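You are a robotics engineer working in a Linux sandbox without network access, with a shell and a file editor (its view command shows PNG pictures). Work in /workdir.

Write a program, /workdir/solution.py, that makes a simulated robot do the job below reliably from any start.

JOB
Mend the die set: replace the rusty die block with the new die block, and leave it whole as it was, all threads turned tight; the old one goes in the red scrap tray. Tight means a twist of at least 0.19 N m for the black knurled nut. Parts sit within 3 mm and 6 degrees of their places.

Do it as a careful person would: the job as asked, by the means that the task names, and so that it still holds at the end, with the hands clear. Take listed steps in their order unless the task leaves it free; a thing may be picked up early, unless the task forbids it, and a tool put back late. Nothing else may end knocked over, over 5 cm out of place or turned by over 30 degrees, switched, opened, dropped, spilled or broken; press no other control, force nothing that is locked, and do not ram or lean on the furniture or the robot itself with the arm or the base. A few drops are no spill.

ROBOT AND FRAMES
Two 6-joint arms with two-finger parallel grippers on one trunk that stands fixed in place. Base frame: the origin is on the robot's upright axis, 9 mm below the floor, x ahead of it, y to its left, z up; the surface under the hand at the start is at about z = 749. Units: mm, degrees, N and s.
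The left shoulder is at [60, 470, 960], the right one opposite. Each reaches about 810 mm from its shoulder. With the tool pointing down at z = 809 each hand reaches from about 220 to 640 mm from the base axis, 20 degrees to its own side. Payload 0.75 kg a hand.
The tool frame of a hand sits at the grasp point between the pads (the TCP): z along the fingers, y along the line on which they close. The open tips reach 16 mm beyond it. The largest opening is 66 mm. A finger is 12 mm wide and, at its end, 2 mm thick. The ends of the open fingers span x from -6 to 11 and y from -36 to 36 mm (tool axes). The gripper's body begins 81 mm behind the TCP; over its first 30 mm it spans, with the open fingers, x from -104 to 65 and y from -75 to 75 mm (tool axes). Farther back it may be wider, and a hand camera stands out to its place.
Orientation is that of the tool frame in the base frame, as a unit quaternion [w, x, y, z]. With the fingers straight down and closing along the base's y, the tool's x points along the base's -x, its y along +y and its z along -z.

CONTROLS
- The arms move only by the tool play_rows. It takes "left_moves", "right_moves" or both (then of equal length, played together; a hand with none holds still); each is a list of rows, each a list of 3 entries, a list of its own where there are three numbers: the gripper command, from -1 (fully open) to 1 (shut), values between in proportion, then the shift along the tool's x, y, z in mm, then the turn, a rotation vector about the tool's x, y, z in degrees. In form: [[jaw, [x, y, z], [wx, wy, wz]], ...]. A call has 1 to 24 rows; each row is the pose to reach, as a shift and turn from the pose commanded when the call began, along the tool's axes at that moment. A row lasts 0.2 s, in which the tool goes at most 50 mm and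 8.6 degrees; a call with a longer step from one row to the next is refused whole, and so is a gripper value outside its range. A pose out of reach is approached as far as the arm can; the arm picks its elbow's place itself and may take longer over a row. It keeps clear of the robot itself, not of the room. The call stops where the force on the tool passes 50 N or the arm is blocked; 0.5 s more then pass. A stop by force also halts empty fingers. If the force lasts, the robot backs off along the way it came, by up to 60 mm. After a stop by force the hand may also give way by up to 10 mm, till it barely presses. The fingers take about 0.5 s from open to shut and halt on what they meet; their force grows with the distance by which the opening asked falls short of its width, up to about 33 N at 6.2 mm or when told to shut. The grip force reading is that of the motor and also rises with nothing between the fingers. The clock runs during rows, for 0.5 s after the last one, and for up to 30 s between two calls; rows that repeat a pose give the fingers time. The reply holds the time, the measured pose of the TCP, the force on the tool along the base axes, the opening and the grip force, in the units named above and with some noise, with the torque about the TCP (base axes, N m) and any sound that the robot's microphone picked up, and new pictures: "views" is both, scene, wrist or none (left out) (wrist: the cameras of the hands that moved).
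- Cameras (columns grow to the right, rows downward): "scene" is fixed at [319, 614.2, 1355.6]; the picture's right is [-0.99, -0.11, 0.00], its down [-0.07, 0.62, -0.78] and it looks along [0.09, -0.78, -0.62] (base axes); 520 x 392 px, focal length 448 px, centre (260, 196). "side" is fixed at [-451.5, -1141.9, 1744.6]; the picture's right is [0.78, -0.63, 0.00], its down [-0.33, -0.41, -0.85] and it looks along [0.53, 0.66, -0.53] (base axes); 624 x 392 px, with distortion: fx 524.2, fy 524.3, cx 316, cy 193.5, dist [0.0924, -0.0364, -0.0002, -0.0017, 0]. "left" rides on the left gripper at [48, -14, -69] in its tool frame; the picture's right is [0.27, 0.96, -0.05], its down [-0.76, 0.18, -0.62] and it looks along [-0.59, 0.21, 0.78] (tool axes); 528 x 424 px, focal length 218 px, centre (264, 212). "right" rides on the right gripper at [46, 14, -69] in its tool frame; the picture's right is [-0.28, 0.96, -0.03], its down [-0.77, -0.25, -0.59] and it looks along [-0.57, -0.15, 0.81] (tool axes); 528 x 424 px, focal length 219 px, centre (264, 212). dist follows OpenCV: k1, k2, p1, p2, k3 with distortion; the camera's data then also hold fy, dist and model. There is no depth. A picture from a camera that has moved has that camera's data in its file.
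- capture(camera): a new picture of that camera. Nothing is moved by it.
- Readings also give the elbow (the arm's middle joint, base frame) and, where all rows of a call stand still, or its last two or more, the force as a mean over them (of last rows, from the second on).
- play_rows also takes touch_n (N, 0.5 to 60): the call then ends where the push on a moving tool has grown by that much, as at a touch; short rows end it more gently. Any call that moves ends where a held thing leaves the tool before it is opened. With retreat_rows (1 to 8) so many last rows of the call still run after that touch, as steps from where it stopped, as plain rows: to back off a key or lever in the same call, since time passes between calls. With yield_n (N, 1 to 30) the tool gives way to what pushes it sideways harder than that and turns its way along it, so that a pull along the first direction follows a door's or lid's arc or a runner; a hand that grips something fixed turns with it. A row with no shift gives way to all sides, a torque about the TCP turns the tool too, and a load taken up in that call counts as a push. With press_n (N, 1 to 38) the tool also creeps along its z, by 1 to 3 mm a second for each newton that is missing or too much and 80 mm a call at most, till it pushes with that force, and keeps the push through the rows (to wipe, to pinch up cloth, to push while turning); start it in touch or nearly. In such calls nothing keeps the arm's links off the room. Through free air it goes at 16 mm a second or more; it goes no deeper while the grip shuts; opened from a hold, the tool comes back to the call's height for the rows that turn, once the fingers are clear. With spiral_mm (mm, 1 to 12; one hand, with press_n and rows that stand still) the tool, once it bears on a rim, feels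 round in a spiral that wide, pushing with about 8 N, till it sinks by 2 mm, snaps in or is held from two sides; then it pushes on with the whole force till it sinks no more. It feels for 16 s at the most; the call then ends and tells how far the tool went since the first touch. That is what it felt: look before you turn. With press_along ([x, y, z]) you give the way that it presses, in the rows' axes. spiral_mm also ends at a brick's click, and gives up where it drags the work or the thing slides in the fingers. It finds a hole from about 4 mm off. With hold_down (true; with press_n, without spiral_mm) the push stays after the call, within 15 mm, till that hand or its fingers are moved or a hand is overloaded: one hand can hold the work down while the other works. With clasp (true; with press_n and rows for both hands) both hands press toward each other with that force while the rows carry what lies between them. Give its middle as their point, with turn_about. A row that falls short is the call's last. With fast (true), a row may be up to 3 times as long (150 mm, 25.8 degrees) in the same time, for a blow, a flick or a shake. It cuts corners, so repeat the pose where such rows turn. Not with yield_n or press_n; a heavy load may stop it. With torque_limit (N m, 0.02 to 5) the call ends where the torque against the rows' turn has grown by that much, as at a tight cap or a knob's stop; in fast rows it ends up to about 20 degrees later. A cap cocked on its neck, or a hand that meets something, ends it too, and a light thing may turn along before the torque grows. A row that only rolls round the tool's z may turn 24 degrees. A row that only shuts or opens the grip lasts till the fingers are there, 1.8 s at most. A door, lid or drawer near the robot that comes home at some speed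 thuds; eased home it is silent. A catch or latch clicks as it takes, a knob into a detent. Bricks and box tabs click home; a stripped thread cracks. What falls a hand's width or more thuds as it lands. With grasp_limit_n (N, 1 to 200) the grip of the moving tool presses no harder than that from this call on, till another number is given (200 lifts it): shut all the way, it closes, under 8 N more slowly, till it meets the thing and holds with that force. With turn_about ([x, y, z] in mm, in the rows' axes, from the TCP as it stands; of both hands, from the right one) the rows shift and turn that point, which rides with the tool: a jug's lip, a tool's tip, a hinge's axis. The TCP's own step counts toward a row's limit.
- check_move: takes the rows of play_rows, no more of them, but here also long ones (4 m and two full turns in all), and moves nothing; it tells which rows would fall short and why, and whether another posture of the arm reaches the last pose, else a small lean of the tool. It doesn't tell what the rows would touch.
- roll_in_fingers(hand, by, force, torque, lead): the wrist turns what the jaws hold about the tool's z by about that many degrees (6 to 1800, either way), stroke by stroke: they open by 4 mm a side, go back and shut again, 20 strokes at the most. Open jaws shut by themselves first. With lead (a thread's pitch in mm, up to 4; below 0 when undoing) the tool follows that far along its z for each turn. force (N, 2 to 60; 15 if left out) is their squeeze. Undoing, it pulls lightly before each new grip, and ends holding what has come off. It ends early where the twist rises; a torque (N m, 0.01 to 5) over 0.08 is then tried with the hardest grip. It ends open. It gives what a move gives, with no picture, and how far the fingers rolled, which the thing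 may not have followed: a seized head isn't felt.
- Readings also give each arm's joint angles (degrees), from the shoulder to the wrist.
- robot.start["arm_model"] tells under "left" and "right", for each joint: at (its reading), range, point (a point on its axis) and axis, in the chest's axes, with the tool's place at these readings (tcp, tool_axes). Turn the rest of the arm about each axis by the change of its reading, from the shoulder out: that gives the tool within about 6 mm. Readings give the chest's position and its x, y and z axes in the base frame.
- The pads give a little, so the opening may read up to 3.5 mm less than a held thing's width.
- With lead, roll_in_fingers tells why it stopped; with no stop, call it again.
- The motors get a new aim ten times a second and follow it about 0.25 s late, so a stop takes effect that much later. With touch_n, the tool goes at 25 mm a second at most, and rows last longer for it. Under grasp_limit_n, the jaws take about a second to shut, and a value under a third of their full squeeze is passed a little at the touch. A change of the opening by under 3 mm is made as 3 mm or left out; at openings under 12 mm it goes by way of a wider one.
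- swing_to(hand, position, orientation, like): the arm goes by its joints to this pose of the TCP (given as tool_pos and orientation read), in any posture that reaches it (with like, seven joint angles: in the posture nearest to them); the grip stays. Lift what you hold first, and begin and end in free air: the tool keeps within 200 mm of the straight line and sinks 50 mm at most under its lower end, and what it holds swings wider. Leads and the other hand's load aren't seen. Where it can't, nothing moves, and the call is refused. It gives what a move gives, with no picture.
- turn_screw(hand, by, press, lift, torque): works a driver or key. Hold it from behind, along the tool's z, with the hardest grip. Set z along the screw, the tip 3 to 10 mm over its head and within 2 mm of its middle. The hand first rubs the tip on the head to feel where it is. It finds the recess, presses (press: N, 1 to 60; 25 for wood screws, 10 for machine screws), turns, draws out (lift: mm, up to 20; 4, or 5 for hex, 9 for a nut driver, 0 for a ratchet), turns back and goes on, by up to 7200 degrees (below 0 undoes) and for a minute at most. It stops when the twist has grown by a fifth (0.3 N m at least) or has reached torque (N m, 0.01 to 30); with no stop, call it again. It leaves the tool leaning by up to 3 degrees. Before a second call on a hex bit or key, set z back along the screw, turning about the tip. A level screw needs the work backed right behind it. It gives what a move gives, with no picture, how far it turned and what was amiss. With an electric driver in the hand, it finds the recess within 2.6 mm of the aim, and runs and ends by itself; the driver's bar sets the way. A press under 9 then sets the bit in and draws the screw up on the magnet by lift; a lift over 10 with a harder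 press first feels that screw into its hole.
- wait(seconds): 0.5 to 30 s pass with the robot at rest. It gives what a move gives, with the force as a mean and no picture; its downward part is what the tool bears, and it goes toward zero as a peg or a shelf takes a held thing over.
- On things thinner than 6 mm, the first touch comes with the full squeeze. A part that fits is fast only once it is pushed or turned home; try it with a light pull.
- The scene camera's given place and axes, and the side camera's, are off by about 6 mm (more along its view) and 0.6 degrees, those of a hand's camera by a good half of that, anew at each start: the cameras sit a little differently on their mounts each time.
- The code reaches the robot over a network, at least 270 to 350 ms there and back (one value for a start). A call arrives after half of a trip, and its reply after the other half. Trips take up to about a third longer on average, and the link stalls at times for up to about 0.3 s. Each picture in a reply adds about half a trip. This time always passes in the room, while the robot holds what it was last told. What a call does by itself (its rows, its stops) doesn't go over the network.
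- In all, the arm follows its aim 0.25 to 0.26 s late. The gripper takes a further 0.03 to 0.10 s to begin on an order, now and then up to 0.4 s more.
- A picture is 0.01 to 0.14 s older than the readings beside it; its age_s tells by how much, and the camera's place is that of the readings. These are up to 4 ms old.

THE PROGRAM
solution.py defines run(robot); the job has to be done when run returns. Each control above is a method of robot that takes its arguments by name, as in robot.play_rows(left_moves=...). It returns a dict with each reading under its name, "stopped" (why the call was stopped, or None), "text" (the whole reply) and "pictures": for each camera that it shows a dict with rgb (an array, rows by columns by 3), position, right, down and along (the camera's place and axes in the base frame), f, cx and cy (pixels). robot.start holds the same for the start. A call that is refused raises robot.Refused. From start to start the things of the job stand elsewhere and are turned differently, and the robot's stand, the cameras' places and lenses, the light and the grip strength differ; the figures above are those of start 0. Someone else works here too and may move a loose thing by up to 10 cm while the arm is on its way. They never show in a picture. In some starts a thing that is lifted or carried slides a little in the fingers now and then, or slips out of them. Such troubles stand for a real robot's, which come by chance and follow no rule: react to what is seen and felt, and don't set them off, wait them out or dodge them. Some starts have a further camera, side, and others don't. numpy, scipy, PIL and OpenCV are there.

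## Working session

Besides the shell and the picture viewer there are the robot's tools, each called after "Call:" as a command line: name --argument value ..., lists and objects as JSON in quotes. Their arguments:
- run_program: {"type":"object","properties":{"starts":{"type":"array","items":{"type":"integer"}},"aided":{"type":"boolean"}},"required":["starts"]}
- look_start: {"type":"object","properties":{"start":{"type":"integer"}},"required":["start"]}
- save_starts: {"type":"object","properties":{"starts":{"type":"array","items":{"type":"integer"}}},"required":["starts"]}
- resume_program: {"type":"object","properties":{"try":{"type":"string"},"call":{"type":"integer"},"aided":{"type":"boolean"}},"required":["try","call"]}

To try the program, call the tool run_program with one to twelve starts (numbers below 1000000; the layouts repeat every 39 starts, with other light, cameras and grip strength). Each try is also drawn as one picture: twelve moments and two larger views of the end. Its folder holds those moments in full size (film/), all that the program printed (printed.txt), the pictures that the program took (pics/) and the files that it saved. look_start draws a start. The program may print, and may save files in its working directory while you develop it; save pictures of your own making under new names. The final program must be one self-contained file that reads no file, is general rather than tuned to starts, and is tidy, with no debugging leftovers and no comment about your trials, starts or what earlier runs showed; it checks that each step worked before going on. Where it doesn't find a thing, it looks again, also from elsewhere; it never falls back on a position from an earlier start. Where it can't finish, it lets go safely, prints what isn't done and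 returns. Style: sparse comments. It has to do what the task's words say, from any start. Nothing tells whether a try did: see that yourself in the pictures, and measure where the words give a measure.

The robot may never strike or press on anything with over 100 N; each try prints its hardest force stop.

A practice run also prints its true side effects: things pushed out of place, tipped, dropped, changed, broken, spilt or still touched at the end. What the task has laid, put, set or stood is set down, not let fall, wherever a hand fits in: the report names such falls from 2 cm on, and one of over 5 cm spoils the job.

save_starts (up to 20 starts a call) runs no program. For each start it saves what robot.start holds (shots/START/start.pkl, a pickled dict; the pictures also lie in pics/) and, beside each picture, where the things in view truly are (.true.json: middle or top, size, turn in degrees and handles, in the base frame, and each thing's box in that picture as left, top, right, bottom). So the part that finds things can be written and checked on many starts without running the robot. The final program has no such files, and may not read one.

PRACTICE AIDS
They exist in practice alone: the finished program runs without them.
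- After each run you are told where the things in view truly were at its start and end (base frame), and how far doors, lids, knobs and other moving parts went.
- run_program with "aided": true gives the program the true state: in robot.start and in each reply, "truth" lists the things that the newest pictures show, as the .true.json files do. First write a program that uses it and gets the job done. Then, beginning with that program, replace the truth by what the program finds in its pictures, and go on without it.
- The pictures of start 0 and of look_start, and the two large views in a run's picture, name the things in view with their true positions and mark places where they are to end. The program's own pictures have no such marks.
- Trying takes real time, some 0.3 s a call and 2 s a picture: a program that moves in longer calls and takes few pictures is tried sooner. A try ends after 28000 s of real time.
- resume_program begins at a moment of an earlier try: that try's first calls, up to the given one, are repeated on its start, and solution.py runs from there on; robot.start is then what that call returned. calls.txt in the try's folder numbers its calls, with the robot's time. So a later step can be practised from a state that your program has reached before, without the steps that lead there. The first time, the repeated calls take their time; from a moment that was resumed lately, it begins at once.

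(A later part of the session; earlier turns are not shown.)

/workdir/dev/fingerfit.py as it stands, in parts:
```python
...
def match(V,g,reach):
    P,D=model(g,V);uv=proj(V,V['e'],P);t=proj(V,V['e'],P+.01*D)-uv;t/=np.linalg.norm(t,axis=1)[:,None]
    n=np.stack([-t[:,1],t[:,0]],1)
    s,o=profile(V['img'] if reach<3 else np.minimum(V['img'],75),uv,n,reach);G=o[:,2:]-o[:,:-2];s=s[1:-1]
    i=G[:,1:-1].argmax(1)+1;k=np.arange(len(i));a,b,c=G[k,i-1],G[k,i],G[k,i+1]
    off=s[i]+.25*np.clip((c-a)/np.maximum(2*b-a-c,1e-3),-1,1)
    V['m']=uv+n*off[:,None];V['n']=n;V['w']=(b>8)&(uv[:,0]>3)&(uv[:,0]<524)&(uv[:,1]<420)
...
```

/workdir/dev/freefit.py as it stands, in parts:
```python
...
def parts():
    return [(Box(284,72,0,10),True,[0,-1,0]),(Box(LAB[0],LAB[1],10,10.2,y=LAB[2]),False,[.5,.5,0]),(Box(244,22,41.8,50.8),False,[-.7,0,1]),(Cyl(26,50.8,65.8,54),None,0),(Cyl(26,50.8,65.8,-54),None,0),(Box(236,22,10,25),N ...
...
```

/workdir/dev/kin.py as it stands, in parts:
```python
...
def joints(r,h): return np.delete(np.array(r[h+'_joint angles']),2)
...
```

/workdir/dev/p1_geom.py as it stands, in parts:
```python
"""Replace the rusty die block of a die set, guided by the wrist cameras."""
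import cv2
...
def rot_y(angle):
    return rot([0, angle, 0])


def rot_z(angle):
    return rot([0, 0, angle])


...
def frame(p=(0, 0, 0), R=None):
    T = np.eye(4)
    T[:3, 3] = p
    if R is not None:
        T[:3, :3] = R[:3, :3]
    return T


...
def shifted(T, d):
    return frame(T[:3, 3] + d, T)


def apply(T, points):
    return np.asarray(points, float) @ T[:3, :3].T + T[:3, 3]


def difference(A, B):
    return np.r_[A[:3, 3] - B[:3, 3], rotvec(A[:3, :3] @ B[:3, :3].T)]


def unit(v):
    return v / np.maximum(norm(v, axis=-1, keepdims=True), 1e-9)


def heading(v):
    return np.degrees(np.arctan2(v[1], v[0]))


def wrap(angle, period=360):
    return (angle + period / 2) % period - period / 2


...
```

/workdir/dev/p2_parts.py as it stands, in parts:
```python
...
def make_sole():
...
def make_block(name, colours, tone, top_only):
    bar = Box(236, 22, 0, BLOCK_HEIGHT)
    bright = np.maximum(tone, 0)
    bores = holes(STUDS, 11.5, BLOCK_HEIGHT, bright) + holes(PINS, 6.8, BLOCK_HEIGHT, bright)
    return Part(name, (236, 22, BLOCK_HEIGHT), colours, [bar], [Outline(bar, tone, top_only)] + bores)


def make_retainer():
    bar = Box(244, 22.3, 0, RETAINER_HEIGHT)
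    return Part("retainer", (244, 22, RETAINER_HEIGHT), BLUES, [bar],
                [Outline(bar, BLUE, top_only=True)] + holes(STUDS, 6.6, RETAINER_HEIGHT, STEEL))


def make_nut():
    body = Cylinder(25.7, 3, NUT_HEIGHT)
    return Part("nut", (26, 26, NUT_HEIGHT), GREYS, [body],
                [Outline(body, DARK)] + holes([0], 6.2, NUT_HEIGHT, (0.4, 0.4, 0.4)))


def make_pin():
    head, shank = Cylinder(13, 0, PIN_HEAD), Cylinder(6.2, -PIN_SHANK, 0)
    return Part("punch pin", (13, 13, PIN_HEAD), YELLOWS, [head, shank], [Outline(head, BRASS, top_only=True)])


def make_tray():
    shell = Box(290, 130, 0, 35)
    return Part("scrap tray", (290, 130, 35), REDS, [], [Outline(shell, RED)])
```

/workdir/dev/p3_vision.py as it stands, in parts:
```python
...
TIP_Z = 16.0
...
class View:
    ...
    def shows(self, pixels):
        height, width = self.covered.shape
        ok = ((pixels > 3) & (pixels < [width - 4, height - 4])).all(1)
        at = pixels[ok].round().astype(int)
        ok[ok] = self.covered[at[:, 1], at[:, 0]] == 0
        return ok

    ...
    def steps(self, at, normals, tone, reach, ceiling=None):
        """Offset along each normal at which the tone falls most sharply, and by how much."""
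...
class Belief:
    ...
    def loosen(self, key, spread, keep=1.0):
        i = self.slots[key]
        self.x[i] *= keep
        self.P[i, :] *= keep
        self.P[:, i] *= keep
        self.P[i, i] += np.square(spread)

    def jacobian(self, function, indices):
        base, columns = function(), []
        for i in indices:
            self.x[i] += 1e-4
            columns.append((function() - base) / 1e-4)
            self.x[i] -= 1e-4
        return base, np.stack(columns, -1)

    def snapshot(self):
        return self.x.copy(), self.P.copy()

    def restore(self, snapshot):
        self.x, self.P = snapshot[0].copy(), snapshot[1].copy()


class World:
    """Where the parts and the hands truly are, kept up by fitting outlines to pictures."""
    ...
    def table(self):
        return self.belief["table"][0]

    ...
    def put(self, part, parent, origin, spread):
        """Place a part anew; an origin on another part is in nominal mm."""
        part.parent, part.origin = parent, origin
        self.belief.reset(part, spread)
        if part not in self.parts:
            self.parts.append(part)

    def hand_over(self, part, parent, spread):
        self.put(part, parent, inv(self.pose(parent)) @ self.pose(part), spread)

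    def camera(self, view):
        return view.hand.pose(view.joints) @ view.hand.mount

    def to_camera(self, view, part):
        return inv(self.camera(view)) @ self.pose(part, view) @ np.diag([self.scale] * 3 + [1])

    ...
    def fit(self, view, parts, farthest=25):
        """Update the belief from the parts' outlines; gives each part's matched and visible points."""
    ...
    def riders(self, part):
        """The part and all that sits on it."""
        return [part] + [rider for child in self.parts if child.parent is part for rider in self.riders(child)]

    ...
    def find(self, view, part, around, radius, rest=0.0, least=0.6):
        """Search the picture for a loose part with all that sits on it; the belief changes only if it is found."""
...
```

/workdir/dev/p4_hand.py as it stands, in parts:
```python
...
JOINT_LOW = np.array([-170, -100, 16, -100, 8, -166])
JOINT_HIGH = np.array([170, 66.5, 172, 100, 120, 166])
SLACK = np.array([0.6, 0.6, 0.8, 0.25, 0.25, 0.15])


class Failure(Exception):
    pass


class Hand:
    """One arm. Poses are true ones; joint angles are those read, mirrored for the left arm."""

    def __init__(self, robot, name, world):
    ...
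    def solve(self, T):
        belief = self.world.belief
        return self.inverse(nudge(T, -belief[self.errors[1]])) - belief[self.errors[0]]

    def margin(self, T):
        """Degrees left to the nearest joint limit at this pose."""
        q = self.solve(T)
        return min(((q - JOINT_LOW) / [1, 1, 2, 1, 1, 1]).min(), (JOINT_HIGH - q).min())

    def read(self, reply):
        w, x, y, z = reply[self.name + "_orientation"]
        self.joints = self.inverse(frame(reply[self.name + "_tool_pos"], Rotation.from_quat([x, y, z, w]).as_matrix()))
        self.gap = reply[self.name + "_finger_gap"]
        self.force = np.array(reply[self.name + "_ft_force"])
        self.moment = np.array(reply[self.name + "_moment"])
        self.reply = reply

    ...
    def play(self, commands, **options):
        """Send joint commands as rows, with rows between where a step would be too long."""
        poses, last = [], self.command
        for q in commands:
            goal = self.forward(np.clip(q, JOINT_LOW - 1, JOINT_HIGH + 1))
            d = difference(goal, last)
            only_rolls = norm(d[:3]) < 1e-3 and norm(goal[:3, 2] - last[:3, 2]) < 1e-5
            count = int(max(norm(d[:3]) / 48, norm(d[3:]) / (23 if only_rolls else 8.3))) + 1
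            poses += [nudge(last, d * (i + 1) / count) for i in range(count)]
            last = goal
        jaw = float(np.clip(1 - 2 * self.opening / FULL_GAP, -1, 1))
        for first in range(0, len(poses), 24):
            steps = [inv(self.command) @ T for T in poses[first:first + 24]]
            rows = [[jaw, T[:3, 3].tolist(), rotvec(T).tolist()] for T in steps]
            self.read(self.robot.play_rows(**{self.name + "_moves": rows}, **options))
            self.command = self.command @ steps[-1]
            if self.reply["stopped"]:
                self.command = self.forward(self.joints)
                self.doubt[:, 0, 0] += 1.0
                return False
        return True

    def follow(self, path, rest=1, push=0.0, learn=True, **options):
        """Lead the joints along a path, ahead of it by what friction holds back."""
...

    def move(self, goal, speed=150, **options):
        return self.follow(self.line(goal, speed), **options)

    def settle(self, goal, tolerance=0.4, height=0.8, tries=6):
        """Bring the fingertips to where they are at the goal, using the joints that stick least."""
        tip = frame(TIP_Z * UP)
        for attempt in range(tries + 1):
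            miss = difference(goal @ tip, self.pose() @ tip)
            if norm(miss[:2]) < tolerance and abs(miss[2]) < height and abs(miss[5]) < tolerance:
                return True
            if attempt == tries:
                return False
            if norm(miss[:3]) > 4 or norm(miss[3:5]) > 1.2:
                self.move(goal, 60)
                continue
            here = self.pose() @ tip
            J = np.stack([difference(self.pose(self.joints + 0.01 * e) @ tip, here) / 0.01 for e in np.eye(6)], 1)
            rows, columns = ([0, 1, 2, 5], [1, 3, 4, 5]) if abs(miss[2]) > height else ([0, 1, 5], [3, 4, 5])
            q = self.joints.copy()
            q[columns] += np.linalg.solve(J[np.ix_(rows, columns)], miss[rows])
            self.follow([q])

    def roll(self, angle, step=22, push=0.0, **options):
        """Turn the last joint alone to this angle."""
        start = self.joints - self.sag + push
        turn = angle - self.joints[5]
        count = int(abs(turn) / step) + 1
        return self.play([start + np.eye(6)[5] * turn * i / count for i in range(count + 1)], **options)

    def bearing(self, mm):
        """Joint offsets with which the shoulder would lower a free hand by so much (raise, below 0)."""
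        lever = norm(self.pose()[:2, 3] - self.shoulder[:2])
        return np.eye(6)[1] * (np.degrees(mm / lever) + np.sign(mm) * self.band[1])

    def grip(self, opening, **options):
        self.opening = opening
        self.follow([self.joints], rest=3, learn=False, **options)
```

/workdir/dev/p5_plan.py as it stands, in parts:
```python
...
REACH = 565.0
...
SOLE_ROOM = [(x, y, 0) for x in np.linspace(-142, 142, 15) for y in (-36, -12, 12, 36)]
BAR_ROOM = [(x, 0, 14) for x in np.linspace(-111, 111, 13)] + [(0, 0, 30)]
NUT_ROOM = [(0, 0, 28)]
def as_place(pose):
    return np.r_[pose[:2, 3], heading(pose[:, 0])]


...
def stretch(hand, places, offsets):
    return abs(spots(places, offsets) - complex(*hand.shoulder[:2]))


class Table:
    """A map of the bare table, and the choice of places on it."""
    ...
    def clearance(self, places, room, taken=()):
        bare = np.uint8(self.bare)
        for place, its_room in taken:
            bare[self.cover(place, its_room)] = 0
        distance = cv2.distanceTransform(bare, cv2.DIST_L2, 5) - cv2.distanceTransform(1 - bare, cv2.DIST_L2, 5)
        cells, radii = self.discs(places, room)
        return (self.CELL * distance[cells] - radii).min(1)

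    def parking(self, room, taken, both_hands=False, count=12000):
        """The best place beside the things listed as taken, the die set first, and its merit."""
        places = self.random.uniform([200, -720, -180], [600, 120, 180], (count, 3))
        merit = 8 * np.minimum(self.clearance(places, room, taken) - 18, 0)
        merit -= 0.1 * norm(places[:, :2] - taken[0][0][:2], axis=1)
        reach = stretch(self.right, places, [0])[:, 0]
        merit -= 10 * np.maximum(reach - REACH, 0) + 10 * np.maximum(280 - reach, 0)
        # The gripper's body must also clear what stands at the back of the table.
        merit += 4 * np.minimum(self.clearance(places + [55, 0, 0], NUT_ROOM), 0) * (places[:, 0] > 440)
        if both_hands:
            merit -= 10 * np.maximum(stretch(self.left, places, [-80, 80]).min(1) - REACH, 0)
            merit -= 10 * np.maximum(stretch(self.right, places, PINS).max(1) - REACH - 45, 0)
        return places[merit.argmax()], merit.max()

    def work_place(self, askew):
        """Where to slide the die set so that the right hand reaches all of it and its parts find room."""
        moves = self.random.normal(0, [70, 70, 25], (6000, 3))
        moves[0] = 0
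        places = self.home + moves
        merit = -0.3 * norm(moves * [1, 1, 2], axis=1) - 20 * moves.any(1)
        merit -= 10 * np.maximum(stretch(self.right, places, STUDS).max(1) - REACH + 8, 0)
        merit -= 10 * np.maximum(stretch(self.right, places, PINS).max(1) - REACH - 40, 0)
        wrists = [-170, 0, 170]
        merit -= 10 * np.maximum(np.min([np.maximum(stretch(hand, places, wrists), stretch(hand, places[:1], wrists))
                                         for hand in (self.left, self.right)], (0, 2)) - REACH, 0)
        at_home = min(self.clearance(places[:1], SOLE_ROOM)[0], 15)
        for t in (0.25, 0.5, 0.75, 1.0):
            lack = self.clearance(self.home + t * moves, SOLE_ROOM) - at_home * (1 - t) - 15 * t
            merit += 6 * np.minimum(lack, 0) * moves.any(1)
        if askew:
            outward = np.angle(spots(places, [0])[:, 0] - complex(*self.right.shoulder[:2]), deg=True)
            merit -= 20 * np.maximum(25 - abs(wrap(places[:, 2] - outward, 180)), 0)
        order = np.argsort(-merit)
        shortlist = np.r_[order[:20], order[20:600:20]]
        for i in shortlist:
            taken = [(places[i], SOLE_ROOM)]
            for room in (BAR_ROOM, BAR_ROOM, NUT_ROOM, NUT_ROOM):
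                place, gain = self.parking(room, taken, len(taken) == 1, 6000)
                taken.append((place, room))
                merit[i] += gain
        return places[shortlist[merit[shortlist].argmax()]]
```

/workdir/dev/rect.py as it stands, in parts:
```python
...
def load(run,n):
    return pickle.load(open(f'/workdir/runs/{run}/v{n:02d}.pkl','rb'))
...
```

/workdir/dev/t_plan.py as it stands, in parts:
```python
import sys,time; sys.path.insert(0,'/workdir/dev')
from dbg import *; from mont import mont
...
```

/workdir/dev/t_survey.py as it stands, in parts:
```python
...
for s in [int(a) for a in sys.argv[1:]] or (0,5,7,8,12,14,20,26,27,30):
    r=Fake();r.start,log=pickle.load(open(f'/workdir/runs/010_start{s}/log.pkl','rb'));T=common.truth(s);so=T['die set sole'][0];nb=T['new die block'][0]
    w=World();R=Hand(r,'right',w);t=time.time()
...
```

View /tmp/m.png

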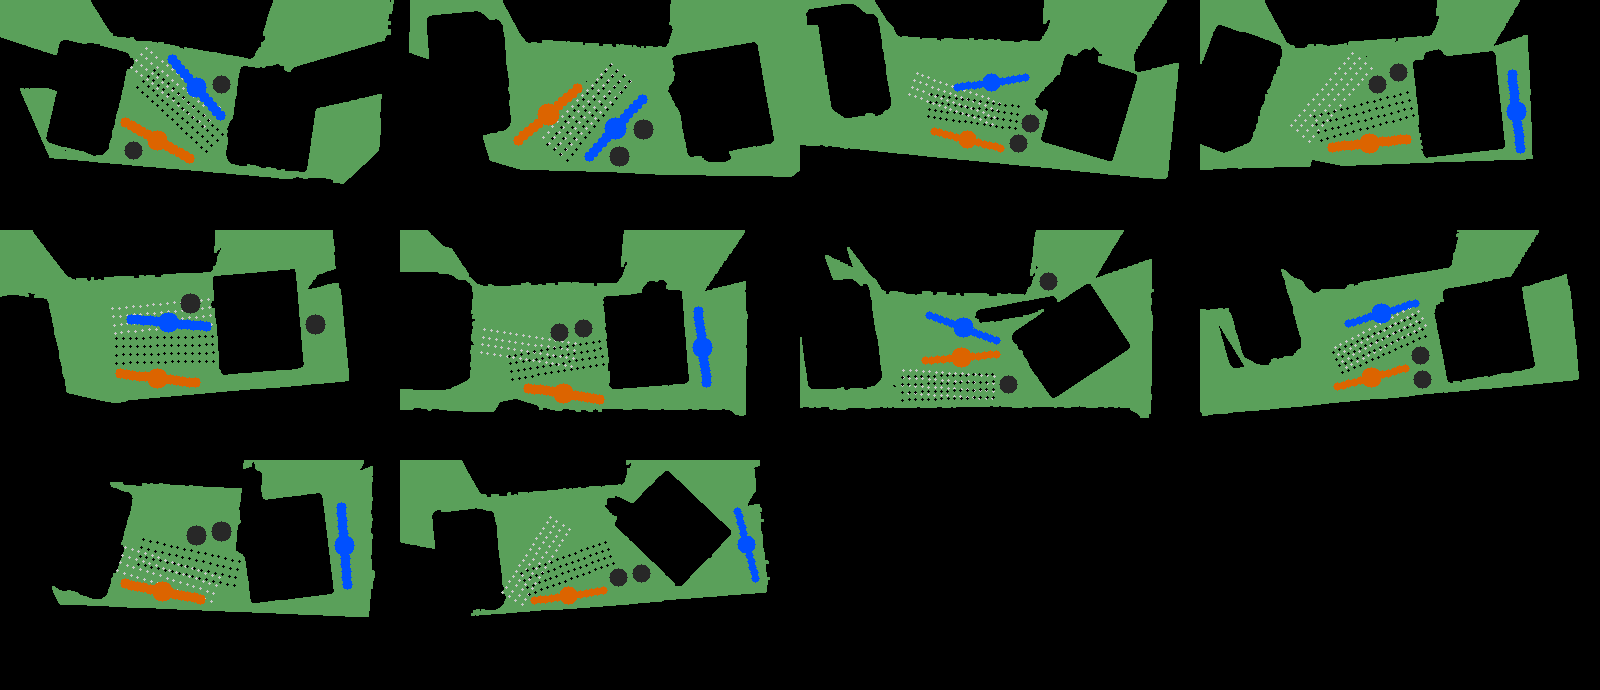

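```bash
cd /workdir && python3 - <<'E'
p='/workdir/dev/p5_plan.py';s=open(p).read()
a=s.index("    def parking(");b=s.index("    def work_place")
s=s[:a]+'''    def parking(self, room, taken, both_hands):
        """The best place beside the things listed as taken, the die set first, and its merit."""
        places = self.random.uniform([200, -720, -180], [600, 120, 180], (8000, 3))
        for spread in (12, 4, 0):
            merit = 6 * np.minimum(self.clearance(places, room, taken) - 18, 0)
            merit -= 0.2 * norm(places[:, :2] - taken[0][0][:2], axis=1)
            reach = stretch(self.right, places, [0])[:, 0]
            merit -= 10 * np.maximum(reach - REACH - 10, 0) + 10 * np.maximum(280 - reach, 0)
            # The gripper's body must also clear what stands at the back of the table.
            merit += 4 * np.minimum(self.clearance(places + [50, 0, 0], NUT_ROOM), 0) * (places[:, 0] > 440)
            if both_hands:
                merit -= 10 * np.maximum(stretch(self.left, places, [-85, 85]).min(1) - REACH, 0)
                merit -= 10 * np.maximum(stretch(self.right, places, PINS).max(1) - REACH - 45, 0)
            best = places[np.argsort(-merit)[:60]]
            places = np.vstack([best, self.random.normal(np.repeat(best, 30, 0), spread)])
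        return best[0], merit.max()

    def arrange(self, sole_place):
        """Places for the old block, the retainer and the two nuts, and their joint merit."""
        taken, total = [(sole_place, SOLE_ROOM)], 0
        for room in (BAR_ROOM, BAR_ROOM, NUT_ROOM, NUT_ROOM):
            place, merit = self.parking(room, taken, len(taken) == 1)
            taken.append((place, room))
            total += merit
        return [place for place, _ in taken[1:]], total

'''+s[b:]
a=s.index("        for i in shortlist:");b=s.index("        return places[shortlist")
s=s[:a]+"        merit[shortlist] += [self.arrange(place)[1] for place in places[shortlist]]\n"+s[b:]
s=s.replace("- 20 * moves.any(1)","- 40 * moves.any(1)")
open(p,'w').write(s)

p='/workdir/dev/p3_vision.py';s=open(p).read()
s=s.replace('''    def jacobian(self''','''    def observe(self, key, which, misses, spread):
        """Take in that some of a group's numbers are truly greater by these misses."""
        i = self.slots[key][which]
        gain = self.P[:, i] @ inv(self.P[np.ix_(i, i)] + np.diag(np.square(spread)))
        self.x += gain @ misses
        self.P -= gain @ self.P[i]

    def jacobian(self''')
s=s.replace('''        self.put(part, parent, inv(self.pose(parent)) @ self.pose(part), spread)
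''','''        self.put(part, parent, inv(self.pose(parent)) @ self.pose(part), spread)

    def seat(self, part, x, z):
        """The pose of a seat on the long axis of a part."""
        return frame(self.point(part, [x, 0, z]), self.pose(part))
''')
open(p,'w').write(s)

p='/workdir/dev/p4_hand.py';s=open(p).read()
s=s.replace('''class Failure(Exception):
    pass
''','''class Failure(Exception):
    pass


class Dropped(Failure):
    pass
''')
a=s.index("    def margin(");b=s.index("    def read(")
s=s[:a]+'''    def margin(self, T):
        """Degrees left to the nearest joint limit at this pose; the elbow is to stay well bent."""
        q = self.solve(T)
        return min((q - JOINT_LOW).min(), (JOINT_HIGH - q).min(), (q[2] - 38) / 2)

'''+s[b:]
s=s.replace('''                self.doubt[:, 0, 0] += 1.0
                return False
        return True
''','''                self.doubt[:, 0, 0] += 0.1
                DEBUG("STOP", self.reply["stopped"])
            if self.load is not None and self.gap < 0.4 * self.load.size[1]:
                raise Dropped(f"the {self.load.name} slipped out of the fingers")
            if self.reply["stopped"]:
                return False
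        return True
''')
a=s.index("    def move(");b=s.index("    def roll(")
s=s[:a]+'''    def move(self, goal, speed=150, **options):
        if self.load is not None and not self.load.round:
            self.doubt[1:3, 0, 0] += (norm(difference(goal, self.pose())[:3]) / 400) ** 2
        return self.follow(self.line(goal, speed), **options)

    def correction(self, goal, point):
        """Changes of the shoulder and wrist joints that bring a point of the tool to its place at the goal."""
        tip = frame(point)
        here = self.pose() @ tip
        J = np.stack([difference(self.pose(self.joints + 0.01 * e) @ tip, here) / 0.01 for e in np.eye(6)], 1)
        rows, columns, change = [0, 1, 2, 5], [1, 3, 4, 5], np.zeros(6)
        change[columns] = np.linalg.solve(J[np.ix_(rows, columns)], difference(goal @ tip, here)[rows])
        return change

    def aim(self, goal, point=TIP_Z * UP, tolerance=0.09):
        """Set the wrist, which sticks least, so that the shoulder alone would take the point to the goal."""
        for _ in range(5):
            change = self.correction(goal, point) * WRIST
            if (abs(change[3:]) < tolerance * np.array([1, 1, 2.5])).all():
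                break
            self.follow([self.joints + change])

'''+s[b:]
s=s.replace("SLACK = np.array","SHOULDER, WRIST = np.eye(6)[1], np.array([0, 0, 0, 1, 1, 1])\nSLACK = np.array")
s=s.replace("return np.eye(6)[1] * (np.degrees","return SHOULDER * (np.degrees")
s+='''
'''
open(p,'w').write(s)
E
cat > dev/p6_job.py <<'E'
# ---------------------------------------------------------------- handling

DOWN = np.diag([-1.0, 1.0, -1.0])
PAD_X = 4.0
TRAVEL_HEIGHT = 110.0
SEATED = [0.25, 0.25, 0.2, 0.3, 0.1, 0.2]
ON_TABLE = [3, 3, 0.2, 0.2, 0.2, 2]
PUSHED = np.array([1.5, 1.5, 0, 0, 0, 0.7])
SLID = np.array([0.7, 0.03, 0.7, 0.1, 1.0, 0.05])
LOOKOUTS = ((420, -180), (290, -180), (420, -420), (290, -420), (380, 20), (530, -300), (380, -620))


def tool(point, yaw, lean=0.0, pad=PAD_X):
    """The tool with its fingertips at the point and its camera looking toward yaw, leaning back from there."""
    return frame(point, rot_z(yaw) @ DOWN @ rot_y(-lean)) @ frame([-pad, 0, -TIP_Z])


def level(T):
    return frame(T[:3, 3], rot_z(heading(T[:, 0])))


class Bench:
    """Looking at, taking, carrying and fitting the parts."""

    def __init__(self, robot):
        self.world = world = World()
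        self.left, self.right = Hand(robot, "left", world), Hand(robot, "right", world)
        self.sole, self.retainer, self.tray = make_sole(), make_retainer(), make_tray()
        self.old = make_block("rusty die block", BROWNS, RUST, False)
        self.new = make_block("new die block", GREYS, STEEL, True)
        self.nuts, self.pins = [make_nut() for _ in STUDS], [make_pin() for _ in PINS]
        self.unseen = {self.sole, self.new, self.tray}
        for part in (self.sole, self.new, self.tray):
            world.put(part, None, frame([0, 0, 1e4]), ON_TABLE)
        world.put(self.retainer, self.sole, frame([0, 0, RETAINER_SEAT]), SEATED)
        for nut, x in zip(self.nuts, STUDS):
            world.put(nut, self.sole, frame([x, 0, NUT_SEAT + 0.5]), [0.2, 0.2, 0.6, 0.2, 0.2, 0.1])
        self.hand, self.calibrated, self.views = None, [], []

    def outward(self, point):
        return heading(point - self.hand.shoulder)

    def across(self, pose):
        """The heading square to a part that leads away from the shoulder."""
        outward = self.outward(pose[:3, 3])
        return outward + wrap(heading(pose[:, 1]) - outward, 180)

    def travel(self, goal, speed=180):
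        """Go to the goal at a height that clears what is on the table, turning where it is nearer the robot."""
        hand, here = self.hand, self.hand.pose()
        far = difference(goal, here)
        if norm(far[:2]) > 15 or norm(far[3:]) > 10:
            start, end = (shifted(T, max(self.world.table + TRAVEL_HEIGHT - T[2, 3], 0) * UP) for T in (here, goal))
            stops = [start, end]
            if hand.load is not None and not hand.load.round and max(start[0, 3], end[0, 3]) > 460:
                back = np.array([max(start[0, 3], end[0, 3]) - 450, 0, 0])
                stops.insert(1, shifted(max(stops, key=lambda T: T[0, 3]), -back))
            for stop in stops:
                if min(norm(difference(stop, T)) for T in (hand.pose(), goal)) > 4:
                    hand.move(stop, speed)
        hand.move(goal, speed)

    def face(self, point, orientation, distance, ahead=20):
        """Point the camera at a spot, leaning out as far as the arm's reach demands."""
        sideways = rot_z(self.outward(point))[:, 1]
        poses = [frame(point, rot(-lean * sideways) @ orientation[:3, :3]) @ frame([-ahead, 0, -distance])
                 for lean in range(0, 50, 3)]
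        self.travel(max(poses, key=lambda T: min(self.hand.margin(T), 4)), 220)

    def picture(self):
        self.views.append(self.hand.view())
        return self.views[-1]

    def look(self, *parts):
        """Refresh the places of these parts and of all on them; False if one isn't where it was."""
        world, view, all_there = self.world, self.picture(), True
        for part in parts:
            before = world.belief.snapshot()
            for factor in (1, 6):
                world.belief.loosen(part, factor * (SLID if part is self.hand.load else PUSHED))
                found = world.fit(view, world.riders(part))
                bodies = [match for rider, match in found.items() if rider is part or not rider.round]
                seen, good = np.sum([(match.seen, match.good) for match in bodies], 0)
                holes_astray = not part.round and found[part].hole_good < 0.35 * found[part].hole_seen - 3
                SHOW(view, part, found)
                if good >= 0.5 * seen and not holes_astray:
                    break
                world.belief.restore(before)
            else:
                all_there = False
        return all_there

    def overlook(self, spot):
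        self.face(np.r_[spot, self.world.table], DOWN, 375, -10)
        return self.picture()

    def search(self, part):
        """Find a loose part from high up, and make sure of it from nearer by."""
        world, rest = self.world, 12.0 * (part is self.new)
        places = [(x, y if self.hand is self.right else -y) for x, y in LOOKOUTS]
        if part not in self.unseen:
            places.insert(0, world.pose(part)[:2, 3])
        for spot in places:
            view = self.overlook(spot)
            before = world.belief.snapshot()
            if world.find(view, part, [min(spot[0], 400), spot[1]], 210, rest, 0.5):
                hint = level(world.pose(part))
                world.belief.restore(before)
                self.face(hint[:3, 3], rot_z(self.across(hint)) @ DOWN, 140 if part.round else 220)
                if world.find(self.picture(), part, hint[:3, 3], 130, rest):
                    self.unseen.discard(part)
                    return
        raise Failure(f"the {part.name} was not found")

    def use(self, hand):
        """Work with this hand from now on; the first time, gauge its arm on the die set."""
        world = self.world
        if hand is not self.hand:
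            self.hand = self.left if hand is self.right else self.right
            self.stand_clear()
            self.hand = hand
        if hand not in self.calibrated:
            known = world.pose(self.sole)
            self.search(self.sole)
            for distance, turn in ((100, 70), (80, -60)):
                across = self.across(world.pose(self.sole))
                self.face(world.point(self.sole, NUT_SEAT * UP), rot_z(across + turn) @ DOWN, distance)
                if not self.look(self.sole):
                    self.search(self.sole)
            miss = difference(known, world.pose(self.sole))[[0, 1, 5]]
            if self.calibrated and norm(miss * [1, 1, 8]) < 40:
                world.belief.observe(self.sole, [0, 1, 5], miss, [2, 2, 0.5])
            self.calibrated.append(hand)

    def stand_clear(self):
        self.travel(frame([330, 0.9 * self.hand.shoulder[1], self.world.table + 300], DOWN), 220)

    def bar_grasp(self, height, *stations, hand=None, offsets=(0,)):
        """The grasp of a bar, in its own frame, with which the arm reaches one pose of each station."""
        hand, options = hand or self.hand, []
        for x in offsets:
            for yaw in (0, 180):
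                for lean in range(0, 31, 5):
                    grasp = tool([x * self.world.scale, 0, height * self.world.scale + lean / 12], yaw, lean)
                    margin = min(max(hand.margin(T @ grasp) for T in poses) for poses in stations)
                    roll = abs(hand.solve(stations[-1][0] @ grasp)[5])
                    options.append((min(margin, 6) - lean / 20 - abs(x) / 60 - roll / 300, grasp))
        return max(options, key=lambda option: option[0])

    def approach(self, part, grasp, opening, hover=40):
        """Bring the open fingers over the part, following it if it has been moved."""
        base = part
        while base.parent is not None:
            base = base.parent
        self.hand.opening = opening
        for _ in range(4):
            self.travel(shifted(grasp(), hover * UP))
            if not self.look(base):
                self.search(base)
            elif norm(difference(shifted(grasp(), hover * UP), self.hand.pose())) < 8:
                return
        raise Failure(f"the hand did not get over the {part.name}")

    def take(self, part, grasp, opening, hover=40):
        hand, world = self.hand, self.world
        for _ in range(3):
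            self.approach(part, grasp, opening, hover)
            goal = grasp()
            hand.move(goal, 50)
            if abs(difference(goal, hand.pose())[2]) > 1.5:
                hand.move(goal, 30)
            hand.aim(goal, tolerance=0.15)
            hand.grip(0, grasp_limit_n=200)
            DEBUG("take", part.name, difference(hand.pose(), goal), hand.gap)
            if abs(hand.gap + 1.5 - world.scale * part.size[1]) < 3:
                return
            hand.grip(opening)
        raise Failure(f"the fingers did not get hold of the {part.name}")

    def carry(self, part):
        """From now on the part rides in the fingers, which have squared it up."""
        hand, world = self.hand, self.world
        held = inv(hand.pose()) @ world.pose(part)
        up = unit(held[:3, 2] * [1, 0, 1])
        side = np.array([0, 1.0 if part.round else np.sign(held[1, 1]), 0])
        world.put(part, hand, frame(held[:3, 3] * [1, 0, 1], np.c_[np.cross(side, up), side, up]),
                  [0.5, 0.15, 0.7, 0.5, 0.7, 0.4])
        hand.load, hand.unladen = part, hand.sag.copy()
        if not part.round:
            hand.sag[1:3] += np.array([0.045, 0.02]) * part.size[2]
            hand.doubt[1:5, 0, 0] += [0.2, 0.1, 0.02, 0.02]

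    def lift(self, part, height):
        self.carry(part)
        self.hand.move(shifted(self.hand.pose(), height * self.world.pose(part)[:3, 2]), 40)

    def placing(self, pose):
        """The tool's pose at which the held part has this pose."""
        return pose @ inv(self.world.pose(self.hand.load)) @ self.hand.pose()

    def let_go(self, opening, rise=45):
        hand = self.hand
        if hand.load is not None:
            hand.load, hand.sag = None, hand.unladen
            hand.doubt[1:3, 0, 0] += 0.02
        hand.grip(opening)
        hand.move(shifted(hand.pose(), rise * UP), 80)

    def set_down(self, place, opening=44, floor=0.0):
        hand, world, part = self.hand, self.world, self.hand.load
        spot = np.r_[place[:2], world.table + floor - 1]
        yaws = [self.outward(spot)] if part.round else [place[2], place[2] + 180]
        goal = max((self.placing(frame(spot, rot_z(yaw))) for yaw in yaws),
                   key=lambda T: min(hand.margin(T), 6) - abs(hand.solve(T)[5] - hand.joints[5]) / 200)
        self.travel(shifted(goal, 25 * UP), 130)
        hand.move(goal, 40)
        if hand.pose()[2, 3] > goal[2, 3] + 3:
            hand.move(goal, 30)
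        DEBUG("set", part.name, difference(hand.pose(), goal), hand.gap)
        rest = level(world.pose(part))
        rest[2, 3] = floor
        world.put(part, None, rest, ON_TABLE)
        self.let_go(opening)

    def line_up(self, seat, height, point):
        """Hover with the held part just above the given height over its seat, aimed at that height."""
        hand = self.hand

        def goal(above):
            return self.placing(shifted(seat(), (height * self.world.scale + above) * UP))

        for attempt in range(6):
            miss = difference(goal(3.5), hand.pose())
            near = norm(miss[:2]) < 3 and -2.5 < miss[2] < 1.5 and norm(miss[3:5]) < 1.0
            if not near:
                hand.move(goal(3.5), 30)
            else:
                hand.aim(goal(0), point())
            if not self.look(self.sole, hand.load):
                return None
            change = hand.correction(goal(0), point())
            DEBUG("  line", near, difference(goal(0), hand.pose()), change[3:])
            if near and (abs(change[3:]) < [0.12, 0.12, 0.3]).all():
                break
        return goal(0)

    def enter(self, goal, point, depth):
        """Lower the held part onto its opening with the shoulder alone, rubbing round till it sinks in."""
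        hand = self.hand
        start = hand.joints.copy()
        drop = hand.correction(shifted(goal, -(depth + 2) * UP), point) * SHOULDER
        hand.follow([start + t * drop for t in np.linspace(0.2, 1, 5)], learn=False)
        for radius in (0.3, 0.55, None):
            sunk = goal[2, 3] - hand.pose()[2, 3]
            DEBUG("  enter", round(sunk, 1), hand.force)
            if sunk > depth or radius is None:
                return sunk > depth
            circle = [radius * np.array([0, 0, 0, 1.5 * np.sin(a), np.cos(a), 1.5 * np.sin(a / 2)])
                      for a in np.arange(22) * np.pi / 3.6] + [np.zeros(6)]
            hand.follow([start + drop + wiggle for wiggle in circle], learn=False)

    def fit_on(self, seat, entries, tip=0.0):
        """Put the held part on its seat; entries are the heights over it at which it must slip into a fit."""
        hand, world, part = self.hand, self.world, self.hand.load

        def point():
            return apply(inv(hand.pose()), world.point(part, tip * UP))

        for _ in range(4):
            self.travel(self.placing(shifted(seat(), (entries[0] * world.scale + 14) * UP)), 130)
            if not self.look(self.sole):
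                self.search(self.sole)
                continue
            self.look(part)
            for height in entries:
                goal = self.line_up(seat, height, point)
                if goal is None or not self.enter(goal, point(), 3.0):
                    break
            else:
                for _ in range(3):
                    hand.move(self.placing(shifted(seat(), -2 * UP)), 25)
                    DEBUG("  seat", difference(hand.pose(), self.placing(seat())), hand.force)
                    if world.pose(part)[2, 3] < seat()[2, 3] + 1.5:
                        return
        raise Failure(f"the {part.name} would not go onto its seat")


# ---------------------------------------------------------------- the job

STROKE = 150.0
TIGHT_TWIST = 0.32


class Repair(Bench):
    def __init__(self, robot):
        super().__init__(robot)
        self.table, self.parking = None, {}

    def survey(self):
        world = self.world
        self.use(self.right)
        self.overlook(LOOKOUTS[1])
        self.search(self.new)
        self.table = Table(world, self.views, self.sole, self.left, self.right)
        new = world.pose(self.new)
        self.slide_set(self.table.work_place(abs(wrap(heading(new[:, 0]) - self.outward(new[:3, 3]), 180)) < 22), 1)
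        self.use(self.right)
        self.face(world.point(self.sole, NUT_SEAT * UP), rot_z(self.across(world.pose(self.sole))) @ DOWN, 100)
        if not self.look(self.sole):
            self.search(self.sole)
        places, _ = self.table.arrange(as_place(world.pose(self.sole)))
        self.parking = dict(zip([self.old, self.retainer] + self.nuts, places))
        DEBUG("parking", places, _)

    def slide_set(self, place, tolerance):
        """Slide the whole die set over the table by its retainer."""
        world = self.world
        for _ in range(3):
            here, there = world.pose(self.sole), frame([*place[:2], world.table], rot_z(place[2]))
            DEBUG("slide", difference(there, here))
            if norm(difference(there, here) * [1, 1, 0, 0, 0, 2]) < tolerance:
                return

            def grasp(hand):
                return self.bar_grasp(RETAINER_SEAT - 4, [there], [here], hand=hand, offsets=(0, -92, 92))

            self.use(self.left if grasp(self.left)[0] > grasp(self.right)[0] + 1 else self.right)
            hand, held = self.hand, grasp(self.hand)[1]
            self.take(self.retainer, lambda: world.pose(self.sole) @ held, 50)
            goal = there @ inv(world.pose(self.sole)) @ hand.pose()
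            relative = inv(hand.pose()) @ world.pose(self.sole)
            hand.move(goal, 50, learn=False)
            lag = hand.solve(goal) - hand.joints
            hand.follow([hand.solve(goal)], rest=2, push=np.clip(lag * [1, 0, 1, 0, 0, 1], -5, 5), learn=False)
            DEBUG("slid", lag, difference(hand.pose(), goal), hand.force)
            hand.follow([hand.joints], learn=False)
            moved = level(hand.pose() @ relative)
            moved[2, 3] = 0
            world.put(self.sole, None, moved, ON_TABLE)
            self.let_go(50, 60)
            if not self.look(self.sole):
                self.search(self.sole)
            tolerance = max(tolerance, 9)

    def nut_grasp(self, nut, roll):
        point = self.world.point(nut, 4.2 * UP)
        return tool(point, self.outward(point) - roll, pad=0)

    def is_loose(self):
        """Whether what the fingers hold follows a light pull."""
        hand, height = self.hand, self.hand.pose()[2, 3]
        for _ in range(2):
            hand.follow([hand.joints], push=hand.bearing(-5), learn=False)
            rise = hand.pose()[2, 3] - height
            DEBUG("  rise", round(rise, 1))
            if not 0.6 < rise < 2.2:
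                break
        return rise > 2.2

    def wind_back(self, nut, roll):
        """Open the fingers and bring them round the nut for the next stroke."""
        hand = self.hand
        hand.grip(42)
        hand.roll(roll)
        if not self.look(self.sole):
            self.approach(nut, lambda: self.nut_grasp(nut, roll), 42)
        goal = self.nut_grasp(nut, roll)
        for _ in range(2):
            miss = difference(goal, hand.pose())
            if norm(miss[:2]) > 3 or abs(miss[2]) > 1.5 or norm(miss[3:5]) > 1.2:
                hand.move(goal, 40)
        hand.aim(goal, tolerance=0.13)

    def unscrew(self, nut):
        hand, world = self.hand, self.world
        self.take(nut, lambda: self.nut_grasp(nut, STROKE), 44, 30)
        for _ in range(16):
            hand.roll(-STROKE)
            if self.is_loose():
                self.lift(nut, 15)
                return self.set_down(self.parking[nut])
            nut.origin[2, 3] = min(nut.origin[2, 3] + 0.8, STUD_TOP)
            world.belief.loosen(nut, [0, 0, 0.3, 0, 0, 0])
            self.wind_back(nut, STROKE)
            hand.grip(0)
        raise Failure("a nut would not come off")

    def take_off(self, bar, height, rise):
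        world, place = self.world, self.parking[bar]
        ends = [frame([*place[:2], world.table], rot_z(place[2] + turn)) for turn in (0, 180)]
        self.take(bar, lambda: world.pose(bar) @ self.bar_grasp(height, ends, [world.pose(bar)])[1], 46)
        self.lift(bar, rise)
        self.look(self.sole, bar)
        self.set_down(place)

    def take_apart(self):
        for nut in self.nuts:
            self.unscrew(nut)
        CHECK(self, "nuts")
        self.take_off(self.retainer, 0.5, 25)
        self.world.put(self.old, self.sole, frame([0, 0, SOLE_TOP]), SEATED)
        for pin, x in zip(self.pins, PINS):
            self.world.put(pin, self.old, frame([x, 0, BLOCK_HEIGHT]), SEATED)
        self.take_off(self.old, 3, 60)

    def slot_depth(self, view):
        """How strongly a line shows along the middle of the new block's side that faces the camera."""
        T = self.world.to_camera(view, self.new)
        z, x = np.meshgrid(np.arange(3, 12.1, 0.5), np.arange(-100, 100, 0.5), indexing="ij")
        pixels = view.pixels(apply(T, np.stack([x, np.full_like(x, 11 * np.sign(inv(T)[1, 3])), z], -1)))
        side = cv2.remap(np.float32(view.rgb).mean(2), np.float32(pixels), None, cv2.INTER_CUBIC)
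        side = np.log(cv2.blur(side, (13, 1))[:, view.shows(pixels[-1])] + 10)
        below, above = side[:-12] - side[6:-6], side[12:] - side[6:-6]
        line = np.minimum(abs(below), abs(above)) * (below * above > 0)
        return np.percentile(line, 40, axis=1).max() if line.size else 0.0

    def read_new_block(self):
        """Set the new block's frame so that its slotted side is the one meant to face the label."""
        world, new, depths = self.world, self.new, []
        for _ in range(5):
            pose = world.pose(new)
            away = np.sign(np.cos(np.radians(heading(pose[:, 1]) - self.across(pose))))
            self.face(world.point(new, BLOCK_HEIGHT * UP), pose @ tool(UP, 90 * away, 14 + 14 * len(depths)), 70, 0)
            if not self.look(new):
                self.search(new)
                depths = []
                continue
            depths.append(self.slot_depth(self.views[-1]))
            if len(depths) == 2:
                if (min(depths) > 0.015) != (away > 0):
                    new.origin = new.origin @ frame(R=rot_z(180))
                DEBUG("slot", np.round(depths, 3), as_place(world.pose(new)))
                return
        raise Failure("the slot of the new die block could not be seen")

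    def fit_new_block(self):
        world, new = self.world, self.new
        self.read_new_block()

        def seat():
            return world.seat(self.sole, 0, SOLE_TOP)

        self.take(new, lambda: world.pose(new) @ self.bar_grasp(3.5, [world.pose(new)], [seat()])[1], 40)
        self.lift(new, 30)
        self.fit_on(seat, [STUD_TOP - SOLE_TOP, RETAINER_SEAT - SOLE_TOP])
        world.put(new, self.sole, frame([0, 0, SOLE_TOP]), SEATED)
        self.let_go(40)

    def move_pin(self, pin, x):
        world, hand = self.world, self.hand

        def grasp(point, lean):
            return tool(point + (3 + lean / 12) * UP, self.outward(point), lean)

        def seat():
            point = world.point(self.new, [x, 0, BLOCK_HEIGHT])
            return frame(point, rot_z(self.outward(point)))

        def take():
            ends = world.pose(pin)[:3, 3], seat()[:3, 3]
            lean = max(range(0, 25, 4), key=lambda lean: min(6, *(hand.margin(grasp(end, lean)) for end in ends)))
            return grasp(ends[0], lean)

        self.take(pin, take, 30)
        self.lift(pin, 22)
        self.fit_on(seat, [PIN_SHANK], -PIN_SHANK)
        world.put(pin, self.new, frame([x, 0, BLOCK_HEIGHT]), SEATED)
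        self.let_go(30)

    def move_pins(self):
        same_way = np.sign(self.world.pose(self.old)[:3, 0] @ self.world.pose(self.new)[:3, 0])
        for pin, x in zip(self.pins, PINS):
            self.move_pin(pin, x * same_way)

    def fit_retainer(self):
        world, retainer = self.world, self.retainer
        turns = [frame([0, 0, RETAINER_SEAT], rot_z(turn)) for turn in (0, 180)]

        def seat(turn):
            return world.seat(self.sole, 0, RETAINER_SEAT) @ frame(R=turn)

        self.take(retainer, lambda: world.pose(retainer) @ self.bar_grasp(
            1.5, [seat(turn) for turn in turns], [world.pose(retainer)])[1], 44)
        self.lift(retainer, 30)
        turn = min(turns, key=lambda turn: abs(self.hand.solve(self.placing(seat(turn)))[5]))
        self.fit_on(lambda: seat(turn), [STUD_TOP - RETAINER_SEAT])
        world.put(retainer, self.sole, turn, SEATED)
        self.let_go(44)

    def screw_on(self, nut, x):
        world, hand = self.world, self.hand

        def seat():
            point = world.point(self.sole, [x, 0, STUD_TOP])
            return frame(point, rot_z(self.outward(point) + STROKE))

        def point():
            return apply(inv(hand.pose()), world.pose(nut)[:3, 3])

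        self.take(nut, lambda: self.nut_grasp(nut, 0), 44)
        self.lift(nut, 20)
        for _ in range(5):
            self.travel(self.placing(shifted(seat(), 14 * UP)), 130)
            self.look(self.sole, nut)
            goal = self.line_up(seat, 0, point)
            start = hand.joints.copy()
            drop = hand.correction(shifted(goal, -4 * UP), point()) * SHOULDER
            hand.follow([start + t * drop for t in np.linspace(0.2, 1, 5)], learn=False)
            DEBUG("  on", difference(hand.pose(), goal), hand.force)
            hand.roll(STROKE, step=15, push=hand.bearing(3))
            DEBUG("  rolled", hand.pose()[2, 3] - goal[2, 3], hand.moment, TRUTH(hand, "black knurled nut"))
            if not self.is_loose():
                break
        else:
            raise Failure("a nut would not catch on its thread")
        hand.load = None
        world.put(nut, self.sole, frame([x, 0, STUD_TOP - 1]), [0.2, 0.2, 0.6, 0.2, 0.2, 0.1])
        for _ in range(12):
            self.wind_back(nut, -STROKE)
            hand.grip(0, grasp_limit_n=12)
            free = hand.roll(STROKE, step=15, torque_limit=0.12)
            DEBUG("  stroke", hand.joints[5], hand.moment, TRUTH(hand, "black knurled nut"), TRUTH(hand, "die set sole"))
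            nut.origin[2, 3] = max(nut.origin[2, 3] - 0.8, NUT_SEAT)
            if not free:
                break
        self.wind_back(nut, 0)
        hand.grip(0, grasp_limit_n=200)
        start = hand.joints - hand.sag
        for i in range(1, 30):
            hand.play([start + np.eye(6)[5] * i * 1.5] * 2)
            lag = start[5] + 1.5 * i - hand.joints[5]
            DEBUG("  tight", i * 1.5, round(lag, 2), hand.moment, hand.gap, TRUTH(hand, "black knurled nut"), TRUTH(hand, "die set sole"))
            if lag > 2.6:
                break
        hand.follow([hand.joints], learn=False)
        self.let_go(44)

    def screw_nuts_on(self):
        for nut, x in zip(self.nuts, STUDS):
            self.screw_on(nut, x)

    def scrap_old_block(self):
        world, old, tray = self.world, self.old, self.tray
        self.use(self.left)
        self.search(tray)
        ends = [world.pose(tray) @ frame(R=rot_z(turn)) for turn in (0, 180)]
        self.take(old, lambda: world.pose(old) @ self.bar_grasp(3, ends, [world.pose(old)])[1], 50)
        self.lift(old, 30)
        self.set_down(as_place(world.pose(tray)), 40, 4 * world.scale)

    def put_set_back(self):
        self.slide_set(self.table.home, 15)
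        self.stand_clear()


STEPS = ("survey", "take_apart", "fit_new_block", "move_pins", "fit_retainer", "screw_nuts_on", "scrap_old_block", "put_set_back")
E
cat > dev/dbg.py <<'E'
import os,pickle,builtins,traceback
def DEBUG(*a): print(*a)
for _f in sorted(os.listdir('/workdir/dev')):
    if _f[0]=='p' and _f[1].isdigit() and _f.endswith('.py'): exec(compile(open('/workdir/dev/'+_f).read(),'/workdir/dev/'+_f,'exec'))
np.set_printoptions(precision=2,suppress=True,linewidth=200)
class Fake: pass
def draw(view,found,text='',im=None):
    if im is None: im=cv2.resize(view.rgb[...,::-1],None,fx=2,fy=2,interpolation=cv2.INTER_CUBIC)
    for m in found.values():
        for at,good in m.marks:
            for u,g in zip(at,good): cv2.circle(im,(int(2*u[0]+1),int(2*u[1]+1)),1,(0,255,255) if g else (0,0,255),-1)
    cv2.putText(im,text,(4,40),0,.7,(255,0,255),2)
    return im
def tr(r,name): return [(*[int(c) for c in t['centre']],int(t['yaw']),t['tilt']) for t in r.get('truth') or [] if t['name']==name and 'centre' in t]
def TRUTH(hand,name): return tr(hand.reply,name)
S=Fake();S.view=None;S.n=0;S.calls=0;S.time=0;S.job=None
def SHOW(view,part,found):
    if view is not S.view: S.view,S.im=view,None;S.n=S.calls
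    S.im=draw(view,found,im=S.im);cv2.imwrite(f'f{S.n:03d}.jpg',S.im)
    w=S.job.world;pickle.dump((view.rgb,view.f,{(p.name,i):w.to_camera(view,p) for i,p in enumerate(w.parts)}),open(f'v{S.n:03d}.pkl','wb'))
    print(f'   f{S.n:03d}',' '.join(f'{p.name.split()[0]}:{m.good}/{m.seen}'+(f'(h{m.hole_good}/{m.hole_seen})' if m.hole_seen and p is part else '') for p,m in found.items() if m.seen),w.belief[part] if part.parent is not None else '')
def CHECK(job,name):
    rb=job.left.robot;views=job.views;job.views=[];job.left.robot=job.right.robot=None
    pickle.dump((job,S.calls),open(f'ck_{name}.pkl','wb'));job.views=views;job.left.robot=job.right.robot=rb
    print(f'== {name} done: call {S.calls} t {S.time:.0f} k {job.world.scale:.3f}')
class Spy:
    def __init__(s,r): s.r=r;s.start=r.start;s.Refused=r.Refused
    def __getattr__(s,n):
        def f(**k):
            o=getattr(s.r,n)(**k);S.calls+=1;S.time=o.get('time',S.time)
            for l in o['text'].split('\n'):
                if any(x in l for x in('sound','heard','thud','click','crack','left the','slip')): print('  TEXT',S.calls,l[:200])
            return o
        return f
def dev_run(robot,resume=None,until=None):
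    robot=Spy(robot);steps=list(STEPS)
    if resume:
        job,S.calls=pickle.load(open(f'/workdir/runs/{resume[0]}/ck_{resume[1]}.pkl','rb'));job.left.robot=job.right.robot=robot;steps=steps[steps.index(resume[1])+1:]
    else: job=Repair(robot)
    S.job=job
    try:
        for st in steps:
            getattr(job,st)();CHECK(job,st)
            if st==until:break
    except Exception as e:
        print(traceback.format_exc());builtins.print('FAILED',st,S.calls,repr(e))
if 'runs' in os.getcwd():
    _log=open('log.txt','w',buffering=1)
    def print(*a,**k): builtins.print(*a,**k,file=_log)
E
cat > solution.py <<'E'
import sys; sys.path.insert(0,'/workdir/dev')
import dbg
def run(robot): dbg.dev_run(robot)
E
python3 -c "
import sys; sys.path.insert(0,'dev'); import dbg"
```

```text
(no output)
```

Call:
run_program --starts '[7]' --aided true

```text
start 7: the program ran to its end; ended at 186 s after 96 calls; force stops 0; side effects: none; picture: runs/011_start7/film.png
truly, at the start (base frame, mm): die set sole middle [452.0, -51.0, 773.0], turned -110.0 degrees; new die block middle [503.0, -389.0, 764.0], turned 134.0 degrees; punch pin middle [485.0, 43.0, 771.0], turned -110.0 degrees; blue retainer middle [452.0, -51.0, 790.0], turned -110.0 degrees; black knurled nut middle [469.0, -4.0, 801.0], turned -1.0 degrees; black knurled nut middle [435.0, -98.0, 801.0], turned -25.0 degrees; rusty die block middle [452.0, -51.0, 763.0], turned -110.0 degrees; red scrap tray top [545.0, 234.0, 750.0], turned -82.0 degrees; red scrap tray middle [545.0, 234.0, 763.0], turned -82.0 degrees; die set leaflet middle [733.0, -100.0, 879.0], turned -92.0 degrees
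truly, at the end (base frame, mm): die set sole middle [407.0, -100.0, 773.0], turned -102.0 degrees; new die block middle [503.0, -389.0, 764.0], turned 134.0 degrees; punch pin middle [429.0, -2.0, 771.0], turned -102.0 degrees; blue retainer middle [407.0, -101.0, 790.0], turned -102.0 degrees; black knurled nut middle [495.0, -66.0, 754.0], turned -126.0 degrees; black knurled nut middle [397.0, -149.0, 801.0], turned -17.0 degrees; rusty die block middle [408.0, -100.0, 763.0], turned -102.0 degrees; red scrap tray top [545.0, 234.0, 750.0], turned -82.0 degrees; die set leaflet middle [733.0, -100.0, 879.0], turned -92.0 degrees; red scrap tray middle [545.0, 234.0, 763.0], turned -82.0 degrees; spares board middle [424.0, -454.0, 757.0], turned -106.0 degrees
FAILED take_apart 96 Dropped('the nut slipped out of the fingers')
```

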